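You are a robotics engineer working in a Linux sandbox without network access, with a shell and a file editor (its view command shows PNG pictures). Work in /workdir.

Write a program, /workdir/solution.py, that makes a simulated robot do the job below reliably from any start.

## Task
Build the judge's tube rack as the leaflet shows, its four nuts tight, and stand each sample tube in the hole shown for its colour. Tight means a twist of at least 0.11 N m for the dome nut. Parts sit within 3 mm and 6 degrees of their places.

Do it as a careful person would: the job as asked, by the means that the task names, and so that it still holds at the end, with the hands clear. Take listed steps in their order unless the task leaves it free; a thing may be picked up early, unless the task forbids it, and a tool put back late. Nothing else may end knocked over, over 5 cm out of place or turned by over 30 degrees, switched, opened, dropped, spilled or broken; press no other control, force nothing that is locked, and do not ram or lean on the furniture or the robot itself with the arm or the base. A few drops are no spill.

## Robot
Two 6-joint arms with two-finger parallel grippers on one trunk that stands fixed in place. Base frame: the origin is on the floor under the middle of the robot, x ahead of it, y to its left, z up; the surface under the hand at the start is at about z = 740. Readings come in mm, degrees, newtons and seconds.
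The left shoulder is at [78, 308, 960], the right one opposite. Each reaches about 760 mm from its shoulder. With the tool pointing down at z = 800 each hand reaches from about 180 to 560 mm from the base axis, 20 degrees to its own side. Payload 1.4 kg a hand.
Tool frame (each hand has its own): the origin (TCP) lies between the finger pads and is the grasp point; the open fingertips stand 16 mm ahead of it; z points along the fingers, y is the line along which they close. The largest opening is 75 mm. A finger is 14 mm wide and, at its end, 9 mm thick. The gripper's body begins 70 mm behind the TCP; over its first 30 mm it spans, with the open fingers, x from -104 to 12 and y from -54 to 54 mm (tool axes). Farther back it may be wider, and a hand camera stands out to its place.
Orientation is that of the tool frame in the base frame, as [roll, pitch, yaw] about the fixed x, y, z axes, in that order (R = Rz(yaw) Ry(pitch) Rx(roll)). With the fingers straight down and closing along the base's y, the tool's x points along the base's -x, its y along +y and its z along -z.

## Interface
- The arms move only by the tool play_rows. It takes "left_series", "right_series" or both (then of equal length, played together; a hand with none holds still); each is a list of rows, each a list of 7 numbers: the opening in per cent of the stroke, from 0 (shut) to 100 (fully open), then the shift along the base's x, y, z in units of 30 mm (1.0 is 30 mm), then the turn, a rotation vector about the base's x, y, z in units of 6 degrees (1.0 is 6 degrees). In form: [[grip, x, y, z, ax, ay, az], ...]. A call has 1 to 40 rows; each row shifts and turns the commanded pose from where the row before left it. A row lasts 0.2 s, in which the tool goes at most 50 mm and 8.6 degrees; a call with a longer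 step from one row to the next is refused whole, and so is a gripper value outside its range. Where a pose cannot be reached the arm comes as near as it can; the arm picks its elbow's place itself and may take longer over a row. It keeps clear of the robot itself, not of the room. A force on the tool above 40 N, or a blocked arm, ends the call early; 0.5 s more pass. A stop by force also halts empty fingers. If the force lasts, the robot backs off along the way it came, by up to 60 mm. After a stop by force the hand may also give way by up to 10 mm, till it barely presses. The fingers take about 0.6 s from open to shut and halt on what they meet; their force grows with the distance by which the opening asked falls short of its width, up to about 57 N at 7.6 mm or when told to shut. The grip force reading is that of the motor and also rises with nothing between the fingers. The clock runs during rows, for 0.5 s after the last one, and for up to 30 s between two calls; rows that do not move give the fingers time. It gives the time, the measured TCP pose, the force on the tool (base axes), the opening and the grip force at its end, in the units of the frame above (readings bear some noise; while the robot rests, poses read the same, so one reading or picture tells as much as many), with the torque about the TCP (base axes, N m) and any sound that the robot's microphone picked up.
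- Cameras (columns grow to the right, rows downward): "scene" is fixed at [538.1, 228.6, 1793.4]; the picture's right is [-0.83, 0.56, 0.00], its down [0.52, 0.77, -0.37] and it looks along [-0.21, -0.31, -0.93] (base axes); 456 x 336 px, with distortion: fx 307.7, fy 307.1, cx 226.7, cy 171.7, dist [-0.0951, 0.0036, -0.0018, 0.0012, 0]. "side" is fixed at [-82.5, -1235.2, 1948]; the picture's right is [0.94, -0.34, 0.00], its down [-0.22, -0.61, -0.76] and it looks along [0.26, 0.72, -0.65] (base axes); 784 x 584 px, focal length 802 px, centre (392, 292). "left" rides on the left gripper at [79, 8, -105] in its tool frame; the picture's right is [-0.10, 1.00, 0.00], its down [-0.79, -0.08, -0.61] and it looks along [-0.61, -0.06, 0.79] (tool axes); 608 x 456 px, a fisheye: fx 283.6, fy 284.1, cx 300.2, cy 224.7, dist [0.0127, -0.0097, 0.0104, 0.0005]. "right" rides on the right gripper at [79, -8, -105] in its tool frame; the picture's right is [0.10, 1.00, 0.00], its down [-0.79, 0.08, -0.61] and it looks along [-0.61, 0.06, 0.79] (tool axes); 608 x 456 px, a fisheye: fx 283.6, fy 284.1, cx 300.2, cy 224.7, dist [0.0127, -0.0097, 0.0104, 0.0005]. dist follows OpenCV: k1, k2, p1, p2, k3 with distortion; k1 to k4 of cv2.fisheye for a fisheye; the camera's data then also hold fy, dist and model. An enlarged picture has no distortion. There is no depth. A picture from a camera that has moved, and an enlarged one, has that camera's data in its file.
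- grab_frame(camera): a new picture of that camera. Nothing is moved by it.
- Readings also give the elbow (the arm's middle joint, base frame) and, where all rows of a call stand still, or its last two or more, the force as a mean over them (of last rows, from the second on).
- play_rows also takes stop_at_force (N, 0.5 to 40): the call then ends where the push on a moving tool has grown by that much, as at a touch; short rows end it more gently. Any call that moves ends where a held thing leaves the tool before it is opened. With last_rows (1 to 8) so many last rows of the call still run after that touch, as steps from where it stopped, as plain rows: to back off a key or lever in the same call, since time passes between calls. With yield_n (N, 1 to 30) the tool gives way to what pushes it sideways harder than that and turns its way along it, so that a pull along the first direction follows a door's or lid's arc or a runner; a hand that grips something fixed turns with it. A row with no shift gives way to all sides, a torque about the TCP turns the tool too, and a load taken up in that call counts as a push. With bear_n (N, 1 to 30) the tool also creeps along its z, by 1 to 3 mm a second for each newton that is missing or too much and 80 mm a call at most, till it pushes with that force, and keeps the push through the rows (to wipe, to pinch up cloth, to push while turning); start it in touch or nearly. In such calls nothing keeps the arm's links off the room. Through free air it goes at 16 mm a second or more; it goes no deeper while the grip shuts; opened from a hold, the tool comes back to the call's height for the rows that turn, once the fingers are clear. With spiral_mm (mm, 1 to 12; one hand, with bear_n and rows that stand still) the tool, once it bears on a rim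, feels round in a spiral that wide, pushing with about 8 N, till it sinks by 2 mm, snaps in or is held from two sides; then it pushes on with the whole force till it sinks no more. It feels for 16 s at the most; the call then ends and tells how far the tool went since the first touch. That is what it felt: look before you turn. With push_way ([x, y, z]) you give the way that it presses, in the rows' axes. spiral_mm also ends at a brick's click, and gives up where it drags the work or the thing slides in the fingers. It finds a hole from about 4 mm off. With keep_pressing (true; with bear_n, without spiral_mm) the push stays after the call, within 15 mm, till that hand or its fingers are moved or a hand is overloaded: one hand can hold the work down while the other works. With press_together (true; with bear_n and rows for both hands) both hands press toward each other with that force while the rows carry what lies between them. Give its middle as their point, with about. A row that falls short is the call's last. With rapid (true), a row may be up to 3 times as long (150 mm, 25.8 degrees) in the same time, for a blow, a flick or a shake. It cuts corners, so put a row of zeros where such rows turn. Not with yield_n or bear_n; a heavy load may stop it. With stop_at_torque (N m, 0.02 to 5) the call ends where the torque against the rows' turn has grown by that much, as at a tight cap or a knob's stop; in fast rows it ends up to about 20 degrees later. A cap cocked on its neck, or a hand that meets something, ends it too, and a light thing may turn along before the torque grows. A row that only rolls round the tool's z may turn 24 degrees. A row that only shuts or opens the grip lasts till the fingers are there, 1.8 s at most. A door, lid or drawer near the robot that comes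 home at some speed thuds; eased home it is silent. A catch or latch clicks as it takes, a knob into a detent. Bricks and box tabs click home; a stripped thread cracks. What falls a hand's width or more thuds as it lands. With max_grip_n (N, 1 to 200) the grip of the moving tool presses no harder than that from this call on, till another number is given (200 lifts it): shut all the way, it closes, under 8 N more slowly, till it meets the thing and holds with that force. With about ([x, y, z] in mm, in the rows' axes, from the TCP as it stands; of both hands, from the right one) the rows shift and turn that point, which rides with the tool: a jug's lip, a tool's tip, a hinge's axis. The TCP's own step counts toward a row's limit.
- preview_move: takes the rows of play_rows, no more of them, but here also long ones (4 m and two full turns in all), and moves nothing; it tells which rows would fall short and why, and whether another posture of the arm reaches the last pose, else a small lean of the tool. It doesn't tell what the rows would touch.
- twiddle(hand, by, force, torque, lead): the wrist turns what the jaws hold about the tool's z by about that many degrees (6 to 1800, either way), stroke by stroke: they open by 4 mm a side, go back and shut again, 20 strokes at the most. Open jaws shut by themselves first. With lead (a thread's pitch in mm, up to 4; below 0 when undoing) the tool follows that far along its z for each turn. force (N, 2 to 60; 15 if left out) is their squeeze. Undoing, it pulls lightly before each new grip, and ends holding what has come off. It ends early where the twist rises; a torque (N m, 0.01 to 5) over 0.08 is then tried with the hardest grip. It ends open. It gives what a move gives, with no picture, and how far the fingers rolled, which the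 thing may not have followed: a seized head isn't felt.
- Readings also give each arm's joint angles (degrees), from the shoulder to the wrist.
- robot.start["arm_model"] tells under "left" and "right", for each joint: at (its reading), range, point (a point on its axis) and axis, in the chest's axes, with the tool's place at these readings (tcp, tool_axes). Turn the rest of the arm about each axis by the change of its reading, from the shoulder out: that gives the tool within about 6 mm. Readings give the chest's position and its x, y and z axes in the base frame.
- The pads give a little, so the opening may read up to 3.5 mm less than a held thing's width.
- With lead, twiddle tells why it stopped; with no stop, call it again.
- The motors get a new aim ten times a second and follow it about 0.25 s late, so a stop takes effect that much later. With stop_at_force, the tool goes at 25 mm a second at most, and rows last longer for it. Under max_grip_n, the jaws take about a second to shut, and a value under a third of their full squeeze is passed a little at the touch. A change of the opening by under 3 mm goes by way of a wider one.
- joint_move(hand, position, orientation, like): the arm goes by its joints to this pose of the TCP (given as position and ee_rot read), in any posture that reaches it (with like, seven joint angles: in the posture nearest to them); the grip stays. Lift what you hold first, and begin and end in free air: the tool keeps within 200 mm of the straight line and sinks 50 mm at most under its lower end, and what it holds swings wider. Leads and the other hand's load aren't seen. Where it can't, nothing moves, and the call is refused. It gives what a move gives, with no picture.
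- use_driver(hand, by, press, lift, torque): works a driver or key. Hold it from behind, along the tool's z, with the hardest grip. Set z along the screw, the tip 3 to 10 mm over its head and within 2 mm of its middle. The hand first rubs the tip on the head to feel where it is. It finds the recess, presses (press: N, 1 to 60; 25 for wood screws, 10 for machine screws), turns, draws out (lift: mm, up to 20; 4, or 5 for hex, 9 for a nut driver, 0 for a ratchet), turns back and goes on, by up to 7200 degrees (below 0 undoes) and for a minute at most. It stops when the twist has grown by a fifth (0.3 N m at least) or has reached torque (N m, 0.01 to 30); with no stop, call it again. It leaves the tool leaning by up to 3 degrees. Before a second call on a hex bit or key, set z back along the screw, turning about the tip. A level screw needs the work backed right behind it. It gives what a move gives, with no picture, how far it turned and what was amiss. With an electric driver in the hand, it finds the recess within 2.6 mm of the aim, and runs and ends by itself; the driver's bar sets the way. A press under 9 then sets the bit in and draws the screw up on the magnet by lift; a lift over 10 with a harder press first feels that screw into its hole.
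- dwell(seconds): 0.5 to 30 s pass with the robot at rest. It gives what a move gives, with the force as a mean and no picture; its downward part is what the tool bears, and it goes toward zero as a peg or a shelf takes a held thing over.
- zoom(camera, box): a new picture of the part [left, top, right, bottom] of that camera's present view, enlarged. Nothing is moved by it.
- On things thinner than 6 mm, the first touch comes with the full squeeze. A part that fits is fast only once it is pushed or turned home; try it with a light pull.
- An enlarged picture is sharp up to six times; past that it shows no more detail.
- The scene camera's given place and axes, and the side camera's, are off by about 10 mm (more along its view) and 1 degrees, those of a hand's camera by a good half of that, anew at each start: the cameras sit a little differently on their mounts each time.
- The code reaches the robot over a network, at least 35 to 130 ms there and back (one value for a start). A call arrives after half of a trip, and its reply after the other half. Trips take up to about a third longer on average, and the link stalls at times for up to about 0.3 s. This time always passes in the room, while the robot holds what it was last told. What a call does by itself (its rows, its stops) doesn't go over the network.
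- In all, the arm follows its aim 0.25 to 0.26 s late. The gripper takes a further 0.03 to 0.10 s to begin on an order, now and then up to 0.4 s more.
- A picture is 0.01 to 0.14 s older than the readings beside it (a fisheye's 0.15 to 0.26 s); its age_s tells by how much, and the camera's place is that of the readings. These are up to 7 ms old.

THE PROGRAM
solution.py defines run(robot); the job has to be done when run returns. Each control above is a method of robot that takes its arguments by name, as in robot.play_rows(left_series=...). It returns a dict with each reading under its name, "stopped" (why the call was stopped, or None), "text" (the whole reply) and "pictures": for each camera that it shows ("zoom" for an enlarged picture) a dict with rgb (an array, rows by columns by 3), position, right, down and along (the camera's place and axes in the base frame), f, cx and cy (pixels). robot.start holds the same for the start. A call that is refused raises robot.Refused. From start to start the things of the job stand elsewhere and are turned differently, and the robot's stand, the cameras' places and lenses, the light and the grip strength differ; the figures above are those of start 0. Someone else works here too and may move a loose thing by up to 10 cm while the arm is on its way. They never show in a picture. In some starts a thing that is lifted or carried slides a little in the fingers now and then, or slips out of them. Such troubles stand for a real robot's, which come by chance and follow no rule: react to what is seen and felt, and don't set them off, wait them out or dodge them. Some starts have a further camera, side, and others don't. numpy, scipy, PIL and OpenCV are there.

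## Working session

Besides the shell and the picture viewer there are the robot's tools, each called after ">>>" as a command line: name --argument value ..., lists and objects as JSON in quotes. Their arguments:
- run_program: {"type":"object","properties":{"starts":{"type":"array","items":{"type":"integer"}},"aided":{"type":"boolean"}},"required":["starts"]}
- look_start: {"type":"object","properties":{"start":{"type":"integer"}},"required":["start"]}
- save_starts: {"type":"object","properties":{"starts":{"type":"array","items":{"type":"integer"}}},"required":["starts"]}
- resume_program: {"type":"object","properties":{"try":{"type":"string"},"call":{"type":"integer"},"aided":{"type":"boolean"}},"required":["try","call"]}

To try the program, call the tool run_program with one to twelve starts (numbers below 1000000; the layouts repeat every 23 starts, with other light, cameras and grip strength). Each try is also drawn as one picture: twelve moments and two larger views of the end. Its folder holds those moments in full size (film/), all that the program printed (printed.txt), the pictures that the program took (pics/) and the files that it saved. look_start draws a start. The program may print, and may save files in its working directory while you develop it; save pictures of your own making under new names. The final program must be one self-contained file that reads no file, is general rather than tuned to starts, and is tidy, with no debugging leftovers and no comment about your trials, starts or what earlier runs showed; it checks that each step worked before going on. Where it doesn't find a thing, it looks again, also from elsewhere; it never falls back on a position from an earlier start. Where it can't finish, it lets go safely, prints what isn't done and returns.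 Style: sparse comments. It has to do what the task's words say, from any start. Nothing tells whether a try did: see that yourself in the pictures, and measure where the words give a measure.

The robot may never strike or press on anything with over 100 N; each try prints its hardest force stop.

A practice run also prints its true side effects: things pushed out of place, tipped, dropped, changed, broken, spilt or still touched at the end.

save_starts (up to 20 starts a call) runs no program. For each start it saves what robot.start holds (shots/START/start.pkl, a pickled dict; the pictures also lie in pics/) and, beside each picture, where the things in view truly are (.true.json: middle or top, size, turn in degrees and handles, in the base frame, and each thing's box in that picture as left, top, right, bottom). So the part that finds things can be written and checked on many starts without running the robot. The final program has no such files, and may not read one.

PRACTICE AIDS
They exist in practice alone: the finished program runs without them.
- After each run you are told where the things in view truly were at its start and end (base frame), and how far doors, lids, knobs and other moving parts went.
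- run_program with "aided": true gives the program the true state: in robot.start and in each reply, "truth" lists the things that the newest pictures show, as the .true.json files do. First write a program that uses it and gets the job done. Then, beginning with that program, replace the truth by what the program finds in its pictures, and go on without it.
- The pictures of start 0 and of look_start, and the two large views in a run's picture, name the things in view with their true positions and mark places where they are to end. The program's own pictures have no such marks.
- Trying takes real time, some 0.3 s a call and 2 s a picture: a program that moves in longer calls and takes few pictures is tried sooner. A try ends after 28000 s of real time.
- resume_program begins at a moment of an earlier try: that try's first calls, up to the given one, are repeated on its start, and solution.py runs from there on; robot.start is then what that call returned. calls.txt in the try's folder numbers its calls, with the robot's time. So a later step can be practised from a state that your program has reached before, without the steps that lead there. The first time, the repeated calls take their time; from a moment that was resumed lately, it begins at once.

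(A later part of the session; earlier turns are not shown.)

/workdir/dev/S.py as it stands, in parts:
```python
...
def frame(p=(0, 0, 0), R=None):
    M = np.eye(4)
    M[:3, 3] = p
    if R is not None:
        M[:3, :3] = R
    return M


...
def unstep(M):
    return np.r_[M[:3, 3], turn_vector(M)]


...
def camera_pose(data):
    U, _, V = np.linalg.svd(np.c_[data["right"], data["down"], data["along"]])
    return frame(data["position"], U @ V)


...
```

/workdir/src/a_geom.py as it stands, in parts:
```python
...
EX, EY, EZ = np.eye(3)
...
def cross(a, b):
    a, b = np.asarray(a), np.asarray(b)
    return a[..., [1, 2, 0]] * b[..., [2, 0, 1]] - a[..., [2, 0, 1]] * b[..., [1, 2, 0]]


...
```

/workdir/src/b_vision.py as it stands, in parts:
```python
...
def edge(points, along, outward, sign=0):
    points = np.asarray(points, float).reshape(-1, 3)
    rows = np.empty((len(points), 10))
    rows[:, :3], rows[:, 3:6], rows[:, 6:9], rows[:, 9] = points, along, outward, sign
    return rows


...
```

```bash
cd /workdir && cat src/b_vision.py && cat dev/build.py && cat dev/lib0.py && ls dev runs shots
```

```text
# ---------------------------------------------------------------- pictures

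def sample(image, uv):
    points = uv.reshape(-1, uv.shape[-2], 2).astype(np.float32)
    values = [cv2.remap(image, points[i:i + 30000], None, cv2.INTER_LINEAR, borderMode=cv2.BORDER_REPLICATE)
              for i in range(0, len(points), 30000)]
    return np.concatenate(values).reshape(uv.shape[:-1] + image.shape[2:])


def camera_pose(data):
    U, _, V = np.linalg.svd(np.c_[data["right"], data["down"], data["along"]])
    return frame(data["position"], U @ V)


class Picture:
    def __init__(self, data):
        self.rgb = data["rgb"]
        self.grey = self.rgb.astype(np.float32).mean(2)
        self.size = np.array(self.grey.shape[::-1])
        self.focal = np.array([data["f"], data.get("fy", data["f"])])
        self.centre = np.array([data["cx"], data["cy"]])
        self.lens = np.r_[data["dist"][::-1], 1] if data.get("model") == "fisheye" else None
        self.pose = camera_pose(data)
        self.free = np.zeros(self.grey.shape, np.uint8)
        self.free[3:-3, 3:-3] = 1
        if self.lens is not None:
            self.free &= cv2.circle(np.zeros_like(self.free), np.int32(self.centre), 300, 1, -1)

    def pixels(self, P):
        """Pixels of points given in the camera's axes."""
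        if self.lens is None:
            return P[..., :2] / np.maximum(P[..., 2:], 1) * self.focal + self.centre
        r = np.maximum(np.hypot(P[..., 0], P[..., 1]), 1e-9)
        angle = np.arctan2(r, P[..., 2])
        return P[..., :2] * (angle * np.polyval(self.lens, angle ** 2) / r)[..., None] * self.focal + self.centre

    def project(self, P):
        return self.pixels(apply(inv(self.pose), P))

    def rays(self, uv):
        x = (np.asarray(uv, float) - self.centre) / self.focal
        if self.lens is None:
            local = unit(np.concatenate([x, np.ones_like(x[..., :1])], -1))
        else:
            r = angle = np.maximum(norm(x, axis=-1, keepdims=True), 1e-9)
            for _ in range(5):
                angle = r / np.polyval(self.lens, angle ** 2)
            local = np.concatenate([x * np.sin(angle) / r, np.cos(angle)], -1)
        return local @ self.pose[:3, :3].T

    def at_height(self, uv, z):
        rays = self.rays(uv)
        return self.pose[:3, 3] + rays * (z - self.pose[2, 3]) / np.minimum(rays[..., 2:], -1e-3)

    def shows(self, uv):
        u = np.clip(np.round(uv), 0, self.size - 1).astype(int)
        return self.free[u[..., 1], u[..., 0]] > 0

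    def scale(self, point):
        """Pixels to the millimetre at a point."""
        d = point - self.pose[:3, 3]
        return self.focal[0] / (norm(d) if self.lens is not None else max(d @ self.pose[:3, 2], 1))

    def hide(self, points):
        uv = np.clip(self.project(points), -5000, 5000)
        cv2.fillConvexPoly(self.free, cv2.convexHull(np.int32(np.round(uv))), 0)

    def slopes(self, blur, floor):
        """Directions of the brightness gradient, shortened where it is weak."""
        soft = cv2.GaussianBlur(self.grey, (0, 0), blur)
        g = np.dstack([cv2.Sobel(soft, cv2.CV_32F, 1, 0), cv2.Sobel(soft, cv2.CV_32F, 0, 1)]) * (blur * 2.5 / 8)
        return g / np.sqrt(np.sum(g * g, 2, keepdims=True) + floor ** 2)


# ---------------------------------------------------------------- outlines
# An outline gives, for the camera's place in the thing's axes, one row for each point of a visible
# edge: the point, the edge's direction, the way outward, and +1 / -1 / 0 for brighter / darker /
# either on that side.

def edge(points, along, outward, sign=0):
    points = np.asarray(points, float).reshape(-1, 3)
    rows = np.empty((len(points), 10))
    rows[:, :3], rows[:, 3:6], rows[:, 6:9], rows[:, 9] = points, along, outward, sign
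    return rows


def line_edge(a, b, outward, sign=0, spacing=3.0):
    a, b = np.array(a, float), np.array(b, float)
    n = max(2, round(norm(b - a) / spacing))
    return edge(a + np.outer((np.arange(n) + 0.5) / n, b - a), unit(b - a), outward, sign)


def circle_edge(centre, radius, count, sign=0):
    a = (np.arange(count) + 0.5) * 2 * np.pi / count
    out = np.c_[np.cos(a), np.sin(a), 0 * a]
    return edge(centre + out * radius, cross(EZ, out), out * np.sign(radius) if radius > 0 else -out, sign)


def faces_camera(rows, camera):
    return np.sum((camera - rows[:, :3]) * rows[:, 6:9], 1) > 0


def rectangle_edge(x, y, z, sign, spacing=3.0):
    return np.vstack([line_edge((s * x, 1 - y, z), (s * x, y - 1, z), s * EX, sign, spacing) for s in (1, -1)]
                     + [line_edge((1 - x, s * y, z), (x - 1, s * y, z), s * EY, sign, spacing) for s in (1, -1)])


def slab_outline(rows, camera, thickness):
    rows = rows.copy()
    rows[faces_camera(rows, camera), 2] -= thickness
    return rows


def side_edges(camera, centre, radius, low, high, sign=0, spacing=1.5):
    """The two sides of an upright cylinder."""
    d = (camera - centre) * (1, 1, 0)
    if norm(d) < 1.5 * radius:
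        return np.zeros((0, 10))
    spread = np.arccos(radius / norm(d))
    outs = [turn(EZ * s * spread) @ unit(d) for s in (1, -1)]
    return np.vstack([line_edge(centre + radius * out + EZ * low, centre + radius * out + EZ * high, out, sign, spacing)
                      for out in outs])


RODS = grid((-63.0, 63.0), (-19.0, 19.0), (0.0,))
HOLES = grid((-32.0, 0.0, 32.0), (-14.5, 14.5), (0.0,))
BASE_TOP, ROD_TIP, PLATE_TOP = TABLE + 11, 68.0, TABLE + 18
SLAB = rectangle_edge(74, 29, 0, 1)
PLATE = np.vstack([SLAB] + [circle_edge(c, -9, 16, 1) for c in HOLES] + [circle_edge(c, -3.25, 8, 1) for c in RODS])
FINGER = np.array([(8.47, 15.64, -35.65), (7.72, 6.88, -12.58), (6.69, 2.73, 16.08), (5.68, 0.22, 16.47),
                   (-6.44, -0.19, 14.01), (-36.08, 1.0, -21.25)])


def plate_outline(camera):
    return slab_outline(PLATE, camera, 4)


def label_outline(camera):
    rows = line_edge((-29, -29, -2), (29, -29, -2), EY, -1, 2)
    if camera[1] > -29:
        rows[:, 2] = 0
    return rows


def base_outline(camera):
    rim = slab_outline(SLAB, camera, 8)
    rim = rim[(rim[:, 1] > -28) | (abs(rim[:, 0]) > 42)]
    rods = [side_edges(camera, c, 2.45, 2, ROD_TIP - 2, 0, 6) for c in RODS]
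    return np.vstack([rim, label_outline(camera)] + rods)


def finger_outline(opening):
    rows = []
    for s in (1, -1):
        corners = (FINGER + (0, opening / 2, 0)) * (1, s, 1)
        for a, b, outward, spacing in zip(corners, corners[1:], (EY * s, EY * s, EZ, -EY * s, -EY * s), (3, 3, 1.3, 3, 4)):
            rows.append(line_edge(a + 0.1 * (b - a), b + 0.1 * (a - b), outward, 1, spacing))
    return np.vstack(rows)


# ---------------------------------------------------------------- fitting outlines to a picture

def lay_over(picture, pose, rows):
    """Pixels and outward pixel normals of an outline's points."""
    M = inv(picture.pose) @ pose
    uv, ahead, out = picture.pixels(apply(M, rows[:, :3] + 0.05 * np.array([0 * rows[:, :3], rows[:, 3:6], rows[:, 6:9]])))
    normals = unit((ahead - uv)[:, ::-1] * (1, -1))
    return uv, normals * np.where(np.sum(normals * (out - uv), 1) < 0, -1, 1)[:, None]


def seen_from(picture, pose, outline):
    return outline(apply(inv(pose), picture.pose[:3, 3]))


def agreement(slopes, uv, normals, signs):
    g = sample(slopes, uv)
    across = np.sum(g * normals, -1)
    along = abs(g[..., 0] * normals[:, 1] - g[..., 1] * normals[:, 0])
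    return np.where(signs == 0, abs(across), across * signs) - 0.7 * along


def support(picture, pose, outline, blur=1.0, floor=4.0):
    """How well the picture's edges bear an outline out (1 at best), and the share of it that is in view."""
    rows = seen_from(picture, pose, outline)
    uv, normals = lay_over(picture, pose, rows)
    shown = picture.shows(uv)
    if shown.sum() < 8:
        return 0.0, 0.0
    near = uv + normals * np.array([-0.6, 0, 0.6])[:, None, None] * blur
    return agreement(picture.slopes(blur, floor), near, normals, rows[:, 9]).max(0)[shown].mean(), shown.mean()


def slide(picture, poses, outline, reach, blur, floor=4.0):
    """The best of some poses once shifted across the view by up to reach (mm), and its score."""
    slopes = picture.slopes(blur, floor) * picture.free[..., None]
    best = (-1.0, poses[0])
    for pose in poses:
        rows = seen_from(picture, pose, outline)
        rows = rows[::max(1, len(rows) // 90)]
        uv, normals = lay_over(picture, pose, rows)
        n = int(reach * picture.scale(pose[:3, 3]) / blur / 1.3) + 1
        shifts = grid(*[np.arange(-n, n + 1) * blur * 1.3] * 2)
        scores = agreement(slopes, uv + shifts[:, None], normals, rows[:, 9]).mean(1)
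        if scores.max() > best[0]:
            middle = apply(pose, rows[:, :3].mean(0))
            ray = picture.rays(picture.project(middle) + shifts[scores.argmax()])
            best = (scores.max(), shifted(pose, picture.pose[:3, 3] + ray * norm(middle - picture.pose[:3, 3]) - middle))
    return best[1], best[0]


def find_edges(picture, uv, normals, signs, window):
    s = np.arange(-window - 1.5, window + 1.51, 0.5)
    line = uv[:, None] + normals[:, None] * s[:, None]
    sideways = normals[:, None, ::-1] * (1, -1)
    profile = sum(sample(picture.grey, line + sideways * k) for k in (-1, 0, 1)) / 3
    rise = profile[:, 3:] - profile[:, :-3]
    rise = np.where(signs[:, None] == 0, abs(rise), rise * signs[:, None])
    s = (s[3:] + s[:-3]) / 2
    left, here, right = rise[:, :-2], rise[:, 1:-1], rise[:, 2:]
    peaks = np.where((here >= left) & (here > right), np.sqrt(np.maximum(here, 0)), 0) * np.exp(-(s[1:-1] / window) ** 2)
    pick = (np.arange(len(uv)), peaks.argmax(1))
    left, here, right = left[pick], here[pick], right[pick]
    offset = s[1:-1][pick[1]] + 0.25 * (left - right) / np.minimum(left - 2 * here + right, -1e-6)
    strength = np.where(peaks[pick] > 0, here ** 2 / (here ** 2 + 25), 0)
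    return np.where(strength > 0, offset, 0), strength * picture.shows(uv)


def fit(picture, pose, outline, spread, window, expected=None):
    """Draws an outline onto the picture's edges.

    spread tells how far each of the pose's six freedoms (own axes) may stray from the expected pose.
    Returns the pose and what the picture alone tells about these freedoms, as an information matrix.
    """
    expected = pose if expected is None else expected
    prior = 1 / np.maximum(np.array(spread, float) * (1, 1, 1, DEG, DEG, DEG), 1e-5) ** 2
    least = 1.6 if picture.lens is not None else 2.2
    information = np.zeros((6, 6))
    for window in np.geomspace(max(window, least), least, 5):
        rows = seen_from(picture, pose, outline)
        uv, normals = lay_over(picture, pose, rows)
        offsets, strength = find_edges(picture, uv, normals, rows[:, 9], window)
        P = rows[:, :3]
        nudged = picture.pixels(apply(inv(picture.pose) @ pose, P + 0.05 * np.eye(3)[:, None]))
        gradient = np.sum((nudged - uv) * normals, -1).T / 0.05
        J = np.hstack([gradient, cross(P, gradient)])
        strayed, x = unstep(inv(expected) @ pose), np.zeros(6)
        for width in (window, window / 2, window / 3, window / 3):
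            weights = strength / (1 + ((offsets - J @ x) / width) ** 2) ** 2 / (0.45 * window) ** 2
            information = J.T @ (J * weights[:, None])
            x = np.linalg.solve(information + np.diag(prior), J.T @ (weights * offsets) - prior * strayed)
        pose = pose @ step(x)
    return pose, information
import glob,sys,os
os.chdir('/workdir')
s=''.join(open(f).read() for f in sorted(glob.glob('src/*.py')))
open('dev/S.py','w').write(s)
for t in sys.argv[1:]: s+='\n\n'+open(t).read()
open('solution.py','w').write(s)
import numpy as np, cv2, pickle, time
from scipy.spatial.transform import Rotation as Ro
np.set_printoptions(precision=2,suppress=True,linewidth=160)
def rx(a): c,s=np.cos(a),np.sin(a); return np.array([[1,0,0],[0,c,-s],[0,s,c]])
def ry(a): c,s=np.cos(a),np.sin(a); return np.array([[c,0,s],[0,1,0],[-s,0,c]])
def rz(a): c,s=np.cos(a),np.sin(a); return np.array([[c,-s,0],[s,c,0],[0,0,1]])
def T(R=np.eye(3),p=(0,0,0)):
    M=np.eye(4); M[:3,:3]=R; M[:3,3]=p; return M
rad=np.radians
LO=rad([-148,-88,2,-88,-88,-118]); HI=rad([148,118,175,88,88,118])
ROOT={'left':np.array([60,300,960.]),'right':np.array([60,-300,960.])}
def fk(h,q):
    R=rz(q[0]); p=ROOT[h]+R@[20,0,0]
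    R=R@ry(q[1]); p=p+R@[0,0,264]
    R=R@ry(q[2]); p=p+R@[-60,0,245]
    R=R@ry(q[3]); p=p+R@[0,0,74]
    R=R@rx(q[4])@rz(q[5]); return T(R,p+R@[44,0,166.3])
def ik(h,M,margin=0.03):
    R=M[:3,:3]; W=M[:3,3]-R@[44,0,166.3]-ROOT[h]
    q1=np.arctan2(W[1],W[0]); A=rz(-q1)@R
    q5=-np.arcsin(np.clip(A[1,2],-1,1)); th=np.arctan2(A[0,2],A[2,2])%(2*np.pi); q6=np.arctan2(A[1,0],A[1,1])
    x=np.hypot(W[0],W[1])-20-74*np.sin(th); z=W[2]-74*np.cos(th)
    L=np.hypot(60,245); c=(x*x+z*z-264**2-L*L)/(2*264*L)
    if abs(c)>1: return None
    e=np.arccos(c); q2=np.arctan2(x,z)-np.arctan2(L*np.sin(e),264+L*np.cos(e)); q3=e+np.arctan2(60,245)
    q=np.array([q1,q2,q3,th-q2-q3,q5,q6])
    return q if np.all(q>LO+margin) and np.all(q<HI-margin) else None
def aim(p,yaw=0,pitch=0,roll=0):
    return T(rz(rad(yaw))@ry(np.pi-rad(pitch))@rz(rad(roll)),p)
def readq(r,h):
    a=np.array(r[h+'_joint angles'])[[0,1,3,4,5,6]]-[0,0,0,0,90,0]
    return rad(a*([-1,1,1,1,-1,-1] if h=='left' else 1))
def readM(r,h): return T(Ro.from_euler('xyz',r[h+'_ee_rot'],degrees=True).as_matrix(),r[h+'_position'])
def radial(h,p): d=np.array(p)-ROOT[h]; return np.degrees(np.arctan2(d[1],d[0]))
class Arm:
    def __init__(s,robot,h):
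        s.robot=robot; s.h=h; s.r=robot.start; s.cmd=readM(s.r,h); s.g=100
    def play(s,Ms,still=0,**kw):
        rows=[]; c=s.cmd
        for M in Ms:
            rows.append([s.g,*((M[:3,3]-c[:3,3])/30),*(np.degrees(Ro.from_matrix(M[:3,:3]@c[:3,:3].T).as_rotvec())/6)]); c=M
        rows+=[[s.g,0,0,0,0,0,0]]*still
        rows=[[float(v) for v in r] for r in rows]
        for i in range(0,len(rows),40):
            s.r=s.robot.play_rows(**{s.h+'_series':rows[i:i+40]},**kw)
            if s.r['stopped']: print('STOP',s.r['stopped']); s.cmd=readM(s.r,s.h); return s.r
        s.cmd=c; return s.r
    def go(s,M,still=0,step=45,**kw):
        q0=ik(s.h,s.cmd,-1); q1=ik(s.h,M)
        if q1 is None: return None
        for n in range(1,100):
            Ms=[s.cmd]+[fk(s.h,q0+(q1-q0)*(i+1)/n) for i in range(n)]
            if all(np.linalg.norm(a[:3,3]-b[:3,3])<step and np.linalg.norm(Ro.from_matrix(a[:3,:3]@b[:3,:3].T).as_rotvec())<rad(8.4) for a,b in zip(Ms,Ms[1:])): break
        return s.play(Ms[1:],still,**kw)
    def line(s,M,step=30,still=0,**kw):
        d=M[:3,3]-s.cmd[:3,3]; w=Ro.from_matrix(M[:3,:3]@s.cmd[:3,:3].T).as_rotvec()
        n=max(1,int(np.ceil(max(np.linalg.norm(d)/step,np.linalg.norm(w)/rad(8.4)))))
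        return s.play([T(Ro.from_rotvec(w*(i+1)/n).as_matrix()@s.cmd[:3,:3],s.cmd[:3,3]+d*(i+1)/n) for i in range(n)],still,**kw)
def truth(r,name):
    t=r['truth']; out={}
    for v in (t.values() if isinstance(t,dict) else [t]):
        for o in (v['things'] if isinstance(v,dict) else v):
            if name in o['name']: out[tuple(o['centre'])]=o
    return list(out.values())
dev:
S.py
build.py
cal0.pkl
cal0.py
cal1.pkl
cal1.py
cal7.pkl
fing0.py
fing1.py
geo0.py
geo1.py
geo2.py
hand0.py
hand1.py
kin0.py
lib0.py
m.png
m2.png
m3.png
mont.py
tab.py
vis0.py

runs:
002_start1
004_start1
005_start1
006_start0
006_start1
006_start7
007_start10
008_start1

shots:
0
1
10
11
12
13
14
15
16
17
18
19
2
20
21
22
3
4
5
6
7
8
9
```

View /workdir/start0/pics/000_scene.png

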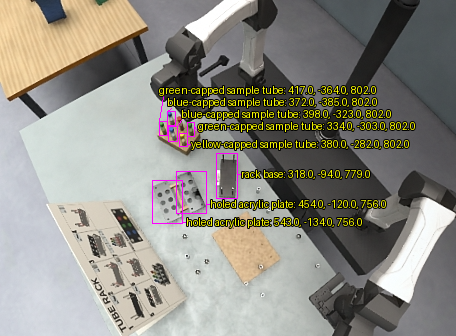

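View /workdir/start0/pics/000_side.png

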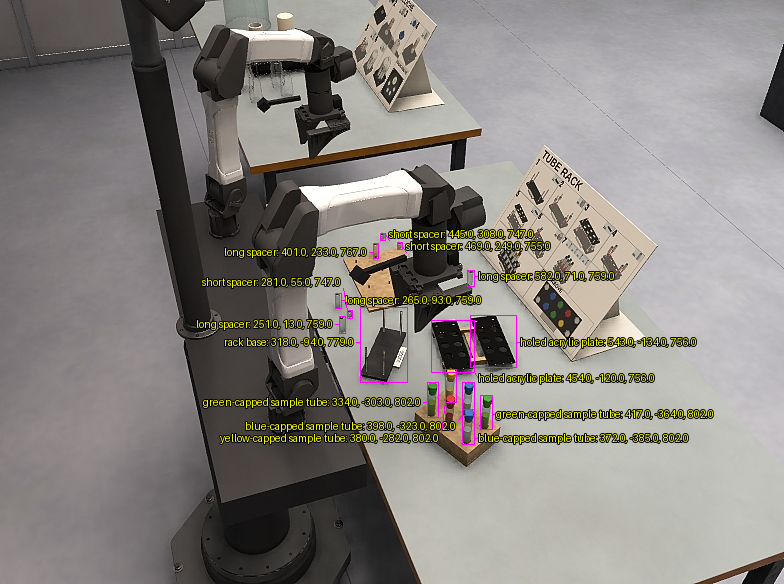

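```bash
cd /workdir && python3 dev/tab.py; cat dev/tab.py; cat dev/mont.py; ls runs/008_start1 runs/008_start1/pics | head -60
```

```text
--- 0 [291.7, 415.1, 973.6] [298.9, -258.0, 1011.5] [0.1, -0.0, 960.1] ['scene', 'right', 'left', 'side']
   rack base (318,-94,740|54)
   short spacer (239,337,740) (445,308,740) (469,249,748) (281,55,740)
   long spacer (251,13,740) (265,93,740) (401,233,748) (582,71,740)
   holed acrylic plate (454,-120,754|-99) (543,-134,754|-99)
   yellow-capped sample tube (380,-282,746|-65)
--- 1 [303.6, 140.4, 975.2] [310.3, -125.8, 975.3] [-0.1, 0.0, 960.1] ['scene', 'right', 'left', 'side']
   rack base (352,1,740|-148)
   short spacer (483,324,748) (601,416,740) (313,214,740) (675,289,740)
   long spacer (293,168,740) (317,287,740) (396,205,748) (618,201,740)
   holed acrylic plate (508,63,754|-92) (598,60,754|-92)
   yellow-capped sample tube (346,-136,746|-68)
--- 2 [247.3, 472.1, 1017.9] [269.3, -445.7, 974.0] [0.1, -0.0, 960.0] ['scene', 'right', 'left', 'side']
   rack base (704,-208,740|99)
   short spacer (557,101,740) (666,162,740) (352,11,740) (526,366,748)
   long spacer (667,78,740) (324,288,740) (346,255,740) (633,267,740)
   holed acrylic plate (570,-11,754|-102) (658,-30,754|-102)
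   yellow-capped sample tube (466,-110,746|-106)
--- 3 [293.6, 407.2, 972.1] [304.1, -250.0, 975.4] [0.0, -0.0, 959.9] ['scene', 'right', 'left', 'side']
   rack base (395,-150,740|174)
   short spacer (373,41,740) (588,199,740) (316,-4,740) (317,108,740)
   long spacer (338,191,740) (608,32,740) (699,92,740) (677,47,740)
   holed acrylic plate (526,-65,754|-92) (616,-68,754|-92)
   yellow-capped sample tube (442,-276,746|-107)
--- 4 [293.1, 411.8, 974.1] [217.8, -502.9, 1027.7] [-0.1, 0.0, 959.8] ['scene', 'right', 'left', 'side']
   rack base (450,-150,740|96)
   short spacer (496,154,748) (765,114,740) (468,-36,740) (534,401,740)
   long spacer (516,206,748) (540,71,740) (673,224,740) (490,41,740)
   holed acrylic plate (614,-58,754|-91) (704,-59,754|-91)
   yellow-capped sample tube (614,-261,746|-78)
--- 5 [265.0, 67.2, 975.3] [334.1, -210.9, 975.1] [0.0, -0.1, 960.0] ['scene', 'right', 'left', 'side']
   rack base (405,-133,740|-5)
   short spacer (560,-57,740) (357,19,740) (348,213,740) (644,160,740)
   long spacer (335,77,740) (717,34,740) (532,174,748) (524,-44,740)
   holed acrylic plate (575,-196,754|-110) (660,-227,754|-110)
   yellow-capped sample tube (460,-238,746|-97)
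--- 6 [268.4, 453.0, 975.0] [300.3, -146.5, 975.5] [0.1, -0.0, 960.1] ['scene', 'right', 'left', 'side']
   rack base (466,-94,740|92)
   short spacer (542,340,740) (480,282,748) (386,79,740) (579,55,740)
   long spacer (535,59,740) (723,277,740) (502,19,740) (684,132,740)
   holed acrylic plate (573,-74,754|-86) (663,-68,754|-86)
   yellow-capped sample tube (420,-273,746|-102)
--- 7 [318.0, 101.6, 975.3] [339.1, -201.9, 975.4] [0.1, -0.1, 960.0] ['scene', 'right', 'left', 'side']
   rack base (622,-178,740|-91)
   short spacer (327,-3,740) (417,325,748) (604,93,740) (445,285,748)
   long spacer (350,142,740) (621,24,740) (490,404,740) (689,49,740)
   holed acrylic plate (429,4,754|-81) (518,18,754|-81)
   yellow-capped sample tube (407,-164,746|-66)
--- 8 [344.6, 194.0, 975.4] [266.1, -62.8, 974.9] [-0.2, 0.0, 960.0] ['scene', 'right', 'left', 'side']
   rack base (335,39,740|-50)
   short spacer (470,363,748) (293,165,740) (373,150,740) (234,372,740)
   long spacer (568,152,740) (260,301,740) (467,547,740) (350,203,740)
   holed acrylic plate (477,53,754|-99) (566,38,754|-99)
   yellow-capped sample tube (410,-125,746|-80)
--- 9 [253.8, 465.6, 1019.2] [311.5, -121.7, 1004.0] [0.0, 0.1, 960.1] ['scene', 'right', 'left', 'side']
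   rack base (416,-36,740|-179)
   short spacer (721,212,740) (374,205,740) (550,-138,740) (390,273,740)
   long spacer (339,394,740) (534,41,740) (408,82,740) (489,281,748)
   holed acrylic plate (597,-6,754|-81) (686,8,754|-81)
   yellow-capped sample tube (461,-203,746|-121)
--- 10 [273.6, 190.6, 1027.6] [256.4, -93.1, 1012.9] [-0.1, -0.2, 960.0] ['scene', 'right', 'left', 'side']
   rack base (415,47,740|-94)
   short spacer (606,254,740) (344,-12,740) (535,65,740) (349,131,740)
   long spacer (459,438,740) (505,366,748) (599,213,740) (295,-38,740)
   holed acrylic plate (505,-57,754|-88) (595,-53,754|-88)
   yellow-capped sample tube (387,-181,746|-74)
--- 11 [317.1, 104.9, 975.4] [295.5, -155.5, 975.2] [0.0, 0.0, 960.1] ['scene', 'right', 'left', 'side']
   rack base (361,-54,740|-179)
   short spacer (335,17,740) (439,369,740) (606,111,740) (333,-167,740)
   long spacer (394,18,740) (657,78,740) (343,90,740) (350,302,740)
   holed acrylic plate (512,-19,754|-100) (600,-35,754|-100)
   yellow-capped sample tube (541,-255,746|-114)
--- 12 [291.6, 415.7, 972.8] [339.1, -200.8, 975.6] [-0.1, 0.0, 959.8] ['scene', 'right', 'left', 'side']
   rack base (476,-115,740|-75)
   short spacer (723,148,740) (395,6,740) (652,144,740) (738,93,740)
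   long spacer (416,98,740) (440,37,740) (599,51,748) (680,-14,740)
   holed acrylic plate (642,-135,754|-105) (729,-158,754|-105)
   yellow-capped sample tube (458,-331,746|-97)
--- 13 [289.6, 419.2, 1005.5] [323.9, -271.6, 975.1] [0.1, -0.0, 960.0] ['scene', 'right', 'left', 'side']
   rack base (413,-125,740|29)
   short spacer (580,342,740) (451,63,740) (585,85,738) (574,-227,740)
   long spacer (349,263,740) (619,256,740) (755,36,740) (358,205,740)
   holed acrylic plate (574,-20,754|-97) (663,-30,754|-97)
   yellow-capped sample tube (490,-301,746|-118)
--- 14 [302.4, 390.7, 972.6] [288.3, -270.2, 975.2] [-0.0, 0.0, 960.0] ['scene', 'right', 'left', 'side']
   rack base (576,-339,740|-38)
   short spacer (593,57,740) (401,315,740) (307,324,740) (513,84,740)
   long spacer (553,133,740) (401,281,740) (293,40,740) (621,14,740)
   holed acrylic plate (434,-75,754|-107) (520,-101,754|-107)
   yellow-capped sample tube (393,-282,746|-109)
--- 15 [286.4, 422.8, 972.1] [227.7, -494.5, 975.4] [-0.1, 0.1, 960.0] ['scene', 'right', 'left', 'side']
   rack base (466,-448,740|28)
   short spacer (355,187,740) (658,-75,740) (655,99,740) (355,124,740)
   long spacer (499,31,740) (481,356,740) (496,243,748) (505,201,748)
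   holed acrylic plate (512,-70,754|-94) (601,-77,754|-94)
   yellow-capped sample tube (514,-218,746|-53)
--- 16 [291.0, 411.8, 972.7] [308.2, -246.6, 1015.7] [0.2, 0.1, 960.0] ['scene', 'right', 'left', 'side']
   rack base (665,-182,740|105)
   short spacer (473,-24,740) (495,238,748) (489,381,748) (656,250,740)
   long spacer (335,168,740) (412,45,740) (617,289,740) (400,112,740)
   holed acrylic plate (586,65,754|-100) (675,50,754|-100)
   yellow-capped sample tube (454,-178,746|-101)
--- 17 [303.1, 138.9, 975.2] [304.8, -136.8, 975.3] [-0.0, 0.1, 959.8] ['scene', 'right', 'left', 'side']
   rack base (361,-53,740|-105)
   short spacer (299,333,740) (455,169,748) (614,273,740) (667,127,740)
   long spacer (655,89,740) (284,234,740) (536,101,740) (437,320,738)
   holed acrylic plate (494,-21,754|-103) (582,-41,754|-103)
   yellow-capped sample tube (442,-245,746|-62)
--- 18 [339.3, 272.2, 975.2] [272.4, -19.6, 975.7] [0.1, 0.1, 960.1] ['scene', 'right', 'left', 'side']
   rack base (331,187,740|-2)
   short spacer (268,322,740) (402,251,748) (397,64,740) (385,105,740)
   long spacer (611,344,740) (464,485,740) (270,58,740) (386,-32,740)
   holed acrylic plate (469,115,754|-80) (558,131,754|-80)
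   yellow-capped sample tube (351,-130,746|-84)
--- 19 [253.7, 475.8, 975.5] [270.1, -452.7, 1001.7] [-0.0, 0.0, 960.1] ['scene', 'right', 'left', 'side']
   rack base (349,-119,740|97)
   short spacer (591,242,740) (448,261,740) (414,102,740) (611,390,740)
   long spacer (375,118,740) (582,296,740) (398,508,740) (424,165,740)
   holed acrylic plate (555,8,754|-74) (641,33,754|-74)
   yellow-capped sample tube (549,-154,746|-114)
--- 20 [296.8, 296.2, 975.1] [306.6, -375.5, 971.9] [0.1, 0.0, 960.1] ['scene', 'right', 'left', 'side']
   rack base (386,123,740|-86)
   short spacer (693,215,740) (572,374,740) (319,348,740) (345,290,740)
   long spacer (462,122,740) (603,364,740) (521,185,740) (360,451,740)
   holed acrylic plate (531,68,754|-95) (621,59,754|-95)
   yellow-capped sample tube (353,-90,746|-84)
--- 21 [307.4, 130.0, 975.7] [334.6, -209.4, 975.2] [-0.0, 0.1, 959.9] ['scene', 'right', 'left', 'side']
   rack base (326,-66,740|56)
   short spacer (653,257,740) (336,200,740) (577,220,740) (652,128,740)
   long spacer (417,290,748) (277,317,740) (425,75,740) (515,-93,740)
   holed acrylic plate (510,28,754|-102) (598,9,754|-102)
   yellow-capped sample tube (506,-159,746|-99)
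--- 22 [310.4, 122.6, 1001.8] [301.8, -142.7, 975.1] [-0.2, -0.0, 960.0] ['scene', 'right', 'left', 'side']
   rack base (620,-152,740|-164)
   short spacer (642,131,740) (571,114,740) (691,56,740) (468,-77,740)
   long spacer (431,241,748) (441,70,740) (428,-11,740) (281,246,740)
   holed acrylic plate (520,5,754|-90) (610,5,754|-90)
   yellow-capped sample tube (440,-142,746|-68)
import json,glob,pickle
for s in range(23):
    T={}
    for f in glob.glob(f'shots/{s}/pics/*.true.json'):
        for t in json.load(open(f))['things']:
            T[(t['name'],tuple(t['centre']))]=t
    st=pickle.load(open(f'shots/{s}/start.pkl','rb'))
    print('---',s,st['left_position'],st['right_position'],st['chest position'], list(st['pictures']))
    d={}
    for (n,c),t in T.items(): d.setdefault(n,[]).append(f"({c[0]:.0f},{c[1]:.0f},{t['foot_top_z'][0]:.0f}|{t['yaw']:.0f})" if 'spacer' not in n else f"({c[0]:.0f},{c[1]:.0f},{t['foot_top_z'][0]:.0f})")
    for n in d: 
        if 'tube' not in n or 'yellow' in n: print('  ',n,' '.join(d[n]))
import sys, cv2, numpy as np
def mont(files, cols, out, scale=1.0):
    ims=[cv2.imread(f) if isinstance(f,str) else f for f in files]
    ims=[i for i in ims if i is not None]
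    if scale!=1: ims=[cv2.resize(i,None,fx=scale,fy=scale,interpolation=cv2.INTER_CUBIC if scale>1 else cv2.INTER_AREA) for i in ims]
    h=max(i.shape[0] for i in ims); w=max(i.shape[1] for i in ims)
    rows=(len(ims)+cols-1)//cols
    M=np.zeros((rows*h,cols*w,3),np.uint8)
    for k,i in enumerate(ims):
        r,c=divmod(k,cols); M[r*h:r*h+i.shape[0],c*w:c*w+i.shape[1]]=i
    cv2.imwrite(out,M)
if __name__=='__main__':
    mont(sys.argv[4:],int(sys.argv[2]),sys.argv[1],float(sys.argv[3]))
runs/008_start1:
calls.txt
film
film.png
log.pkl
pics
printed.txt
solution.py

runs/008_start1/pics:
000_left.json
000_left.png
000_right.json
000_right.png
000_scene.json
000_scene.png
000_side.json
000_side.png
003_zoom.json
003_zoom.png
006_zoom.json
006_zoom.png
009_zoom.json
009_zoom.png
013_zoom.json
013_zoom.png
015_zoom.json
015_zoom.png
018_zoom.json
018_zoom.png
021_zoom.json
021_zoom.png
023_zoom.json
023_zoom.png
```

```bash
cd /workdir && python3 dev/mont.py dev/m.png 4 1.0 $(for s in 2 4 5 9 12 13 14 15 16 18 20 22; do echo shots/$s/pics/000_scene.png; done) && cat dev/geo2.py | head -60
```

```text
from vis0 import *
log=pickle.load(open('../runs/008_start1/log.pkl','rb'))
pic=Pic(log[1]['pic'])
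U=lambda x,y:(x/3-.5+60,y/3-.5+180)
# base frame: label at -y, z=0 at top face
def pts(v):
    H,th,lz,lt,lw,ly,fz=v
    return [((-74,-29,0),U(1528,160)),((74,-29,0),U(124,303)),((74,29,0),U(372,542)),((-74,-29,-th),U(1523,89)),((74,-29,-th),U(118,231)),
     ((-63,-19,0),U(1406,231)),((63,-19,0),U(265,342)),((63,19,0),U(414,503)),((-63,19,0),U(1357,417)),
     ((-63,-19,H),U(1442,868)),((63,-19,H),U(309,952)),((63,19,H),U(448,1010)),((-63,19,H),U(1386,941)),
     ((-lw,-ly,lz),U(1091,76)),((lw,-ly,lz),U(475,146)),((lw,-29,lz),U(523,240)),((-lw,-29,lz),U(1097,181)),((-lw,-ly,lz-lt),U(1087,29)),((lw,-ly,lz-lt),U(471,96))]
M0=inv(pic.M)@T(rz(rad(-148+180)),(352,1,752))
best=None
for a in (0,180):
    M0=inv(pic.M)@T(rz(rad(-148+a)),(352,1,752))
    def res(x):
        P,u=zip(*pts(x[6:])); return (pic.pix(ap(M0@expm(x[:6]),np.array(P,float)))-np.array(u)).ravel()
    o=least_squares(res,np.r_[np.zeros(6),67,8,-2,6,30,43,0]); print(a,o.cost,o.x[:3],np.degrees(o.x[3:6]),o.x[6:]); 
    if o.cost<50: print(o.fun.round(1))
```

View /workdir/dev/m.png

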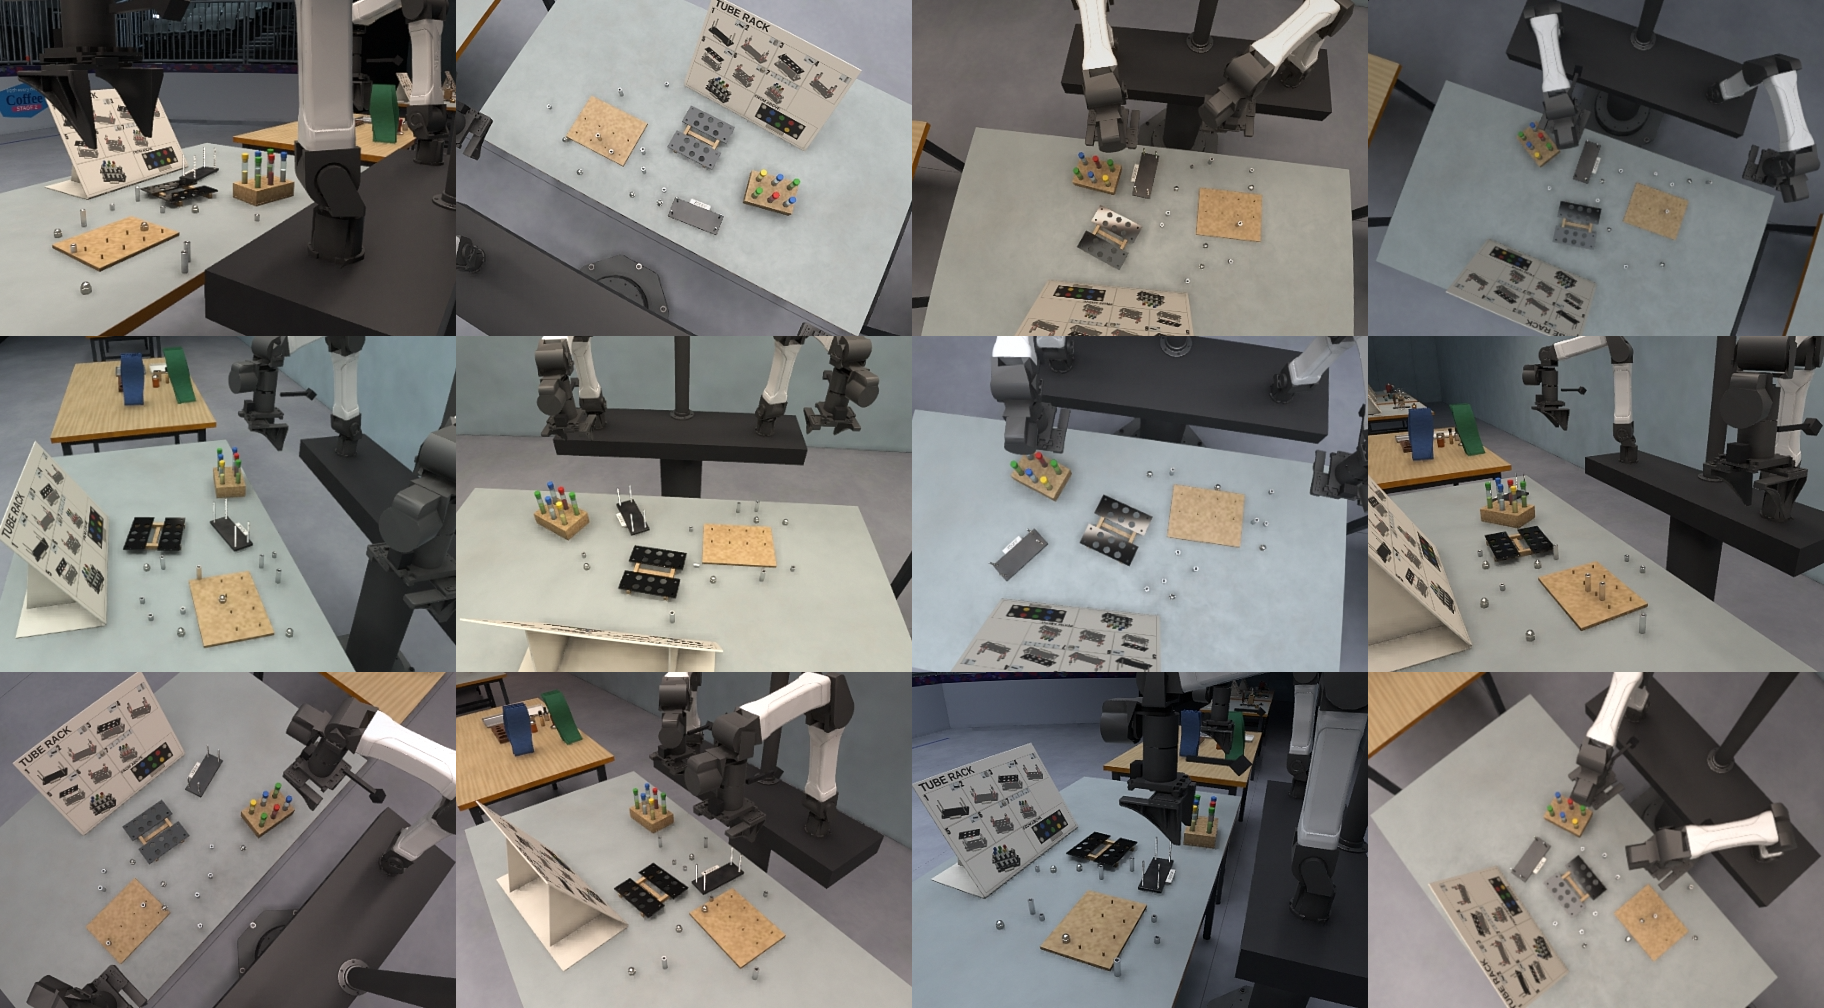

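```bash
cd /workdir && python3 - <<'E'
import re
s=open('src/b_vision.py').read()
s=s.replace('''    return edge(centre + out * radius, cross(EZ, out), out * np.sign(radius) if radius > 0 else -out, sign)''','''    return edge(centre + out * abs(radius), cross(EZ, out), out * np.sign(radius), sign)''')
open('src/b_vision.py','w').write(s)
E
cat dev/fing1.py; cat dev/cal1.py | head -70; cat runs/008_start1/calls.txt | head -8; python3 - <<'E'
import pickle,json
st=pickle.load(open('/workdir/shots/1/start.pkl','rb'))
p=st['pictures']['left']; print({k:v for k,v in p.items() if k!='rgb'})
E
```

```text
from vis0 import *
from mont import mont
import json,glob
from scipy.sparse import lil_matrix
groups=[]
for s in range(23):
    st=pickle.load(open(f'../shots/{s}/start.pkl','rb'))
    for h in ROOT:
        p=Pic(st['pictures'][h]); groups.append(dict(X=inv(readM(st,h))@p.M,pics=[(p,75)],n=(s,h)))
g=groups[2]
for f,op in zip(sorted(glob.glob('../runs/005_start1/pics/*_zoom.json')),(75,22.5,0)):
    d=json.load(open(f)); d['rgb']=cv2.imread(f[:-4]+'png')[:,:,::-1]; g['pics'].append((Pic(d),op))
V0=np.array([(12,17,-35),(12,6,-10),(12,2.5,15),(11,0.3,16),(1,0,16),(-35,1,-22)],float)
segs=[(0,1,8),(1,2,8),(2,3,2),(3,4,3),(4,5,10)]
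def model(V,op):
    P=[];D=[];S=[]
    for sg in (1,-1):
        W=(V+[0,op/2,0])*[1,sg,1]
        for a,b,n in segs:
            if op<5 and a>=2: continue
            if op<30 and a==4 : pass
            for t in np.linspace(0.15,0.85,n): P.append(W[a]+(W[b]-W[a])*t); D.append((W[b]-W[a])*sg)
    D=np.array(D); return np.array(P),D/np.linalg.norm(D,axis=1,keepdims=True)
def find(p,M,P,D,w):
    uv=p.pix(ap(M,P)); t=p.pix(ap(M,P+0.1*D))-uv; n=np.c_[t[:,1],-t[:,0]]; n/=-np.linalg.norm(n,axis=1,keepdims=True)
    s=np.arange(-w-1,w+1.01,0.5); pr=samp(p.g,uv[:,None]+n[:,None]*s[None,:,None])
    G=(pr[:,2:]-pr[:,:-2]); s=s[1:-1]
    i=np.clip(np.argmax(G*np.exp(-0.5*(s/w)**2),1),1,len(s)-2); k=np.arange(len(P))
    a,b,c=G[k,i-1],G[k,i],G[k,i+1]
    d=s[i]+0.5*np.clip(0.5*(a-c)/np.minimum(a-2*b+c,-1e-6),-1,1)
    return uv+n*d[:,None],n,(b>8)&(uv.min(1)>3)&(uv.max(1)<604)
SM=np.array([4,4,4,.009,.009,.009]); N=len(groups); x=np.zeros(N*6+18)
from itertools import product
for gi,g in enumerate(groups):
    p,op=g['pics'][0]; P,D=model(V0,op); best=(-1,)
    gb=cv2.GaussianBlur(p.g,(0,0),1.5); G=np.dstack([cv2.Sobel(gb,cv2.CV_32F,1,0),cv2.Sobel(gb,cv2.CV_32F,0,1)]); G/=np.linalg.norm(G,axis=2,keepdims=True)+40
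    _,n,_=find(p,inv(g['X']),P,D,2); o=np.array(list(product(np.arange(-12,13,1.),np.arange(-12,13,1.),np.arange(-12,13,3.))))
    sc=np.sum(samp(G,p.pix(ap(inv(g['X']),P)[None]-o[:,None]))*n,(1,2)); x[gi*6:gi*6+3]=o[np.argmax(sc)]/4
for it,w in enumerate((5,4,3,2,2,2)):
    V=V0+x[-18:].reshape(6,3)*4; obs=[]
    for gi,g in enumerate(groups):
        M=inv(g['X']@expm(x[gi*6:gi*6+6]*SM))
        for p,op in g['pics']: obs.append((gi,p,op,*find(p,M,*model(V,op),w*(2 if p.k is None else 1))))
    def res(x):
        V=V0+x[-18:].reshape(6,3)*4; mo={op:model(V,op)[0] for op in (75,22.5,0)}
        return np.concatenate([(np.sum((p.pix(ap(inv(groups[gi]['X']@expm(x[gi*6:gi*6+6]*SM)),mo[op]))-z)*n,1)*ok)/0.3 for gi,p,op,z,n,ok in obs]+[x])
    S=lil_matrix((len(res(x)),len(x)),dtype=int); r=0
    for gi,p,op,z,n,ok in obs: S[r:r+len(z),gi*6:gi*6+6]=1; S[r:r+len(z),-18:]=1; r+=len(z)
    for i in range(len(x)): S[r+i,i]=1
    for k in range(3):
        r0=res(x); J=np.zeros(S.shape); Sd=S.toarray()
        for j in range(6):
            e=np.zeros(len(x)); e[j:N*6:6]=1e-4; d=(res(x+e)-r0)/1e-4; J[:,j:N*6:6]=d[:,None]*Sd[:,j:N*6:6]
        for j in range(N*6,len(x)):
            e=np.zeros(len(x)); e[j]=1e-4; J[:,j]=(res(x+e)-r0)/1e-4
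        W=1/(1+(r0/(w*0.6))**2); W[-len(x):]=1
        x=x-np.linalg.solve(J.T@(J*W[:,None]),J.T@(W*r0))
    print(w,np.median(abs(r0[:-len(x)]))*0.3)
print(V0+x[-18:].reshape(6,3)*4); m=x[:-18].reshape(-1,6)*SM; print(m.mean(0),m.std(0)[:3],np.degrees(m.std(0)[3:]))
for i in (0,1,2,3,14,15): print(groups[i]['n'],m[i,:3],np.degrees(m[i,3:]))
V=V0+x[-18:].reshape(6,3)*4; ims=[]
for p,op in groups[2]['pics'][1:]:
    im=p.rgb[:,:,::-1].copy()
    for sg in (1,-1): cv2.polylines(im,[np.int32(p.pix(ap(inv(groups[2]['X']@expm(m[2])),(V+[0,op/2,0])*[1,sg,1]))*16)],False,(0,0,255),1,cv2.LINE_AA,4)
    ims.append(im[150:500])
mont(ims,3,'m.png')
from vis0 import *
def frames(h,q,geo=None):
    F=[]; R=np.eye(3); p=ROOT[h].copy()
    offs=[(0,0,0),(20,0,0),(0,0,264),(-60,0,245),(0,0,74),(0,0,35)]; fs=[rz,ry,ry,ry,rx,rz]
    for j in range(6):
        p=p+R@offs[j]; R=R@fs[j](q[j]); F.append(T(R,p))
    return F,T(R,p+R@[44,0,131.3])
AX=[2,1,1,1,0,2]
def grav(h,q):
    F,M=frames(h,q); m=[0,1.4,1.0,0.45,0.4,0.7]; c=[(0,0,0),(0,0,132),(-50,0,125),(-10,0,55),(0,0,10),(10,0,45)]
    t=np.zeros(6)
    for j in range(6):
        for k in range(j,6): t[j]+=np.cross(ap(F[k],c[k])-F[j][:3,3],[0,0,-9.81e-3*m[k]])@F[j][:3,AX[j]]
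    return t
names=['off','mount','W','sag','gain','sin','play','root']
sig=dict(off=[rad(3)]*6,mount=[4,4,4,.015,.015,.015],W=[.5,.5,.008],sag=[.002,.002,.002,.01,.02,.02],gain=[.02]*6,sin=[.01]*12,play=[.005]*6,root=[3,3,3,.01,.01])
for s in (0,1,7):
  D=pickle.load(open(f'cal{s}.pkl','rb'))
  for h in ROOT:
    E=[e for e in D if e['h']==h]
    for i,e in enumerate(E):
        e['dir']=np.sign(e['q']-E[i-1]['q']) if i and E[i-1]['k']==e['k']-1 else np.zeros(6)
    E=[e for e in E if e['qual']>0.35]; X=E[0]['X']
    for e in E:
        e['p']=Pic(e['pic']); e['t']=grav(h,e['q']); e['q']=ik(h,e['M'],-1)
        P,z,n=e['d']; M=inv(e['C'])@e['W']
        f=lambda x: np.sum((e['p'].pix(ap(expm(x)@M,P))-z)*n,1)
        J=np.array([(f(np.eye(6)[i]*1e-5)-f(np.zeros(6)))/1e-5 for i in range(6)]).T
        cov=inv(J.T@J)*1.0**2+np.diag([.1,.1,.1,.0005,.0005,.0005])**2
        e['L']=np.linalg.cholesky(inv(cov)).T
    for use in (['off','mount','W'],['off','mount','W','sag'],['off','mount','W','sag','root'],['off','mount','W','sag','gain'],['off','mount','W','sag','sin'],['off','mount','W','sag','play']):
        S=np.concatenate([sig[u] for u in use])
        def unpack(x):
            d={u:np.zeros(len(sig[u])) for u in names}; i=0
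            for u in use: d[u]=x[i:i+len(sig[u])]*sig[u]; i+=len(sig[u])
            return d
        def errs(x):
            d=unpack(x); out=[]
            for e in E:
                q=e['q']; q=q+d['off']+d['sag']*e['t']+d['gain']*q+d['sin'][:6]*np.sin(2*q)+d['sin'][6:]*np.cos(2*q)+d['play']*e['dir']
                C=T(p=ROOT[h])@expm(np.r_[d['root'],0])@T(p=-ROOT[h])@fk(h,q)@X@expm(d['mount']); W=e['W']@T(rz(d['W'][2]),(*d['W'][:2],0))
                out.append(logm(inv(C)@W@inv(e['W'])@e['C']))
            return np.array(out)
        o=least_squares(lambda x:np.r_[np.concatenate([e['L']@r for e,r in zip(E,errs(x))]),x],np.zeros(len(S)),loss='soft_l1',f_scale=2)
        r=errs(o.x); d=unpack(o.x)
        print(s,h,len(E),use[-1],'cost %.0f'%o.cost,np.median(abs(r[:,:3]),0),np.degrees(np.median(abs(r[:,3:]),0)))
        if use[-1]=='sag': print('     off',np.degrees(d['off']),'mount',d['mount'][:3],np.degrees(d['mount'][3:]),'sag',np.degrees(d['sag']))
        elif use[-1] in('gain','play'): print('     ',np.degrees(d[use[-1]]))
1 2.4 s play_rows
2 4.8 s play_rows
3 4.8 s zoom
4 6.6 s play_rows
5 6.6 s zoom
6 8.0 s play_rows
7 9.6 s play_rows
8 9.6 s zoom
{'position': array([ 224.4,  148.7, 1080.4]), 'right': array([0.1002, 0.995 , 0.    ]), 'down': array([ 0.7861, -0.0792,  0.613 ]), 'along': array([ 0.6099, -0.0614, -0.7901]), 'f': 283.6, 'cx': 300.2, 'cy': 224.7, 'fy': 284.1, 'dist': array([ 0.0127, -0.0097,  0.0104,  0.0005]), 'model': 'fisheye', 'age_s': 0.233}
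```

```bash
cd /workdir && python3 dev/build.py && cd dev && python3 - <<'E'
from S import *
import pickle
np.set_printoptions(precision=4,suppress=True)
for h in ('left','right'):
    X=[]
    for s in range(23):
        st=pickle.load(open(f'../shots/{s}/start.pkl','rb'))
        M=frame(st[h+'_position'],Rotation.from_euler('xyz',st[h+'_ee_rot'],degrees=True).as_matrix())
        X.append(inv(M)@camera_pose(st['pictures'][h]))
    X=np.array(X); print(h,X.mean(0),X.std(0)[:3,3])
    R=X.mean(0)[:3,:3]; print(Rotation.from_matrix(R).as_euler('ZYZ',degrees=True),Rotation.from_matrix(R).as_euler('ZXY',degrees=True))
E
```

```text
left [[  -0.0972   -0.7869   -0.6094   79.2519]
 [   0.9953   -0.0768   -0.0596    7.7582]
 [   0.0001   -0.6123    0.7906 -105.2694]
 [   0.        0.        0.        1.    ]] [0.2725 0.233  0.1639]
[-174.4176   37.7559  -90.005 ] [ 95.576  -37.7559  -0.0039]
right [[   0.0975   -0.787    -0.6091   79.3614]
 [   0.9952    0.0771    0.0597   -7.7309]
 [  -0.       -0.6121    0.7908 -104.1597]
 [   0.        0.        0.        1.    ]] [0.6726 0.5691 0.1882]
[174.3988  37.7391 -89.9958] [ 84.4041 -37.7391   0.0032]
```

```bash
cd /workdir/dev && python3 - <<'E'
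from S import *
import pickle
np.set_printoptions(precision=2,suppress=True,linewidth=150)
for s in (0,1,7):
    L=pickle.load(open(f'../runs/006_start{s}/log.pkl','rb'))
    if s==0: print(type(L),L[1].keys())
    for h in ('left','right'):
        X=np.array([unstep(inv(e['M'])@camera_pose(e['pic'])) for e in L if isinstance(e,dict) and e.get('h')==h and 'pic' in e])
        print(s,h,len(X),X[:,:3].mean(0),X[:,:3].std(0),X[:4,:3].ravel())
E
```

```text
<class 'list'> dict_keys(['h', 'q', 'M', 'cmd', 'pic', 'truth', 'F'])
0 left 22 [  79.      7.47 -105.26] [0.49 0.33 0.26] [  78.61    7.61 -105.14   79.01    7.55 -105.33   79.84    7.71 -105.3    79.29    7.83 -105.42]
0 right 22 [  79.34   -7.45 -104.18] [0.73 0.41 0.43] [  78.98   -7.11 -104.23   79.6    -6.87 -104.31   79.18   -7.   -104.32   80.46   -7.15 -104.2 ]
1 left 22 [  78.91    7.93 -105.22] [0.28 0.3  0.22] [  79.27    7.65 -105.62   78.87    8.04 -105.25   78.73    7.38 -104.98   79.01    8.35 -105.11]
1 right 22 [  79.29   -8.21 -103.98] [0.5  0.42 0.28] [  78.9    -7.47 -103.56   79.65   -8.19 -104.25   79.07   -7.53 -103.86   78.82   -8.19 -104.03]
7 left 22 [  79.12    7.67 -105.2 ] [0.22 0.19 0.17] [  79.03    7.7  -105.46   79.02    7.53 -105.17   79.07    7.68 -105.35   78.82    7.44 -105.13]
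7 right 22 [  79.45   -7.19 -104.43] [0.51 0.32 0.32] [  79.71   -7.66 -104.11   79.79   -6.88 -104.72   78.58   -7.36 -104.26   79.51   -7.28 -104.18]
```

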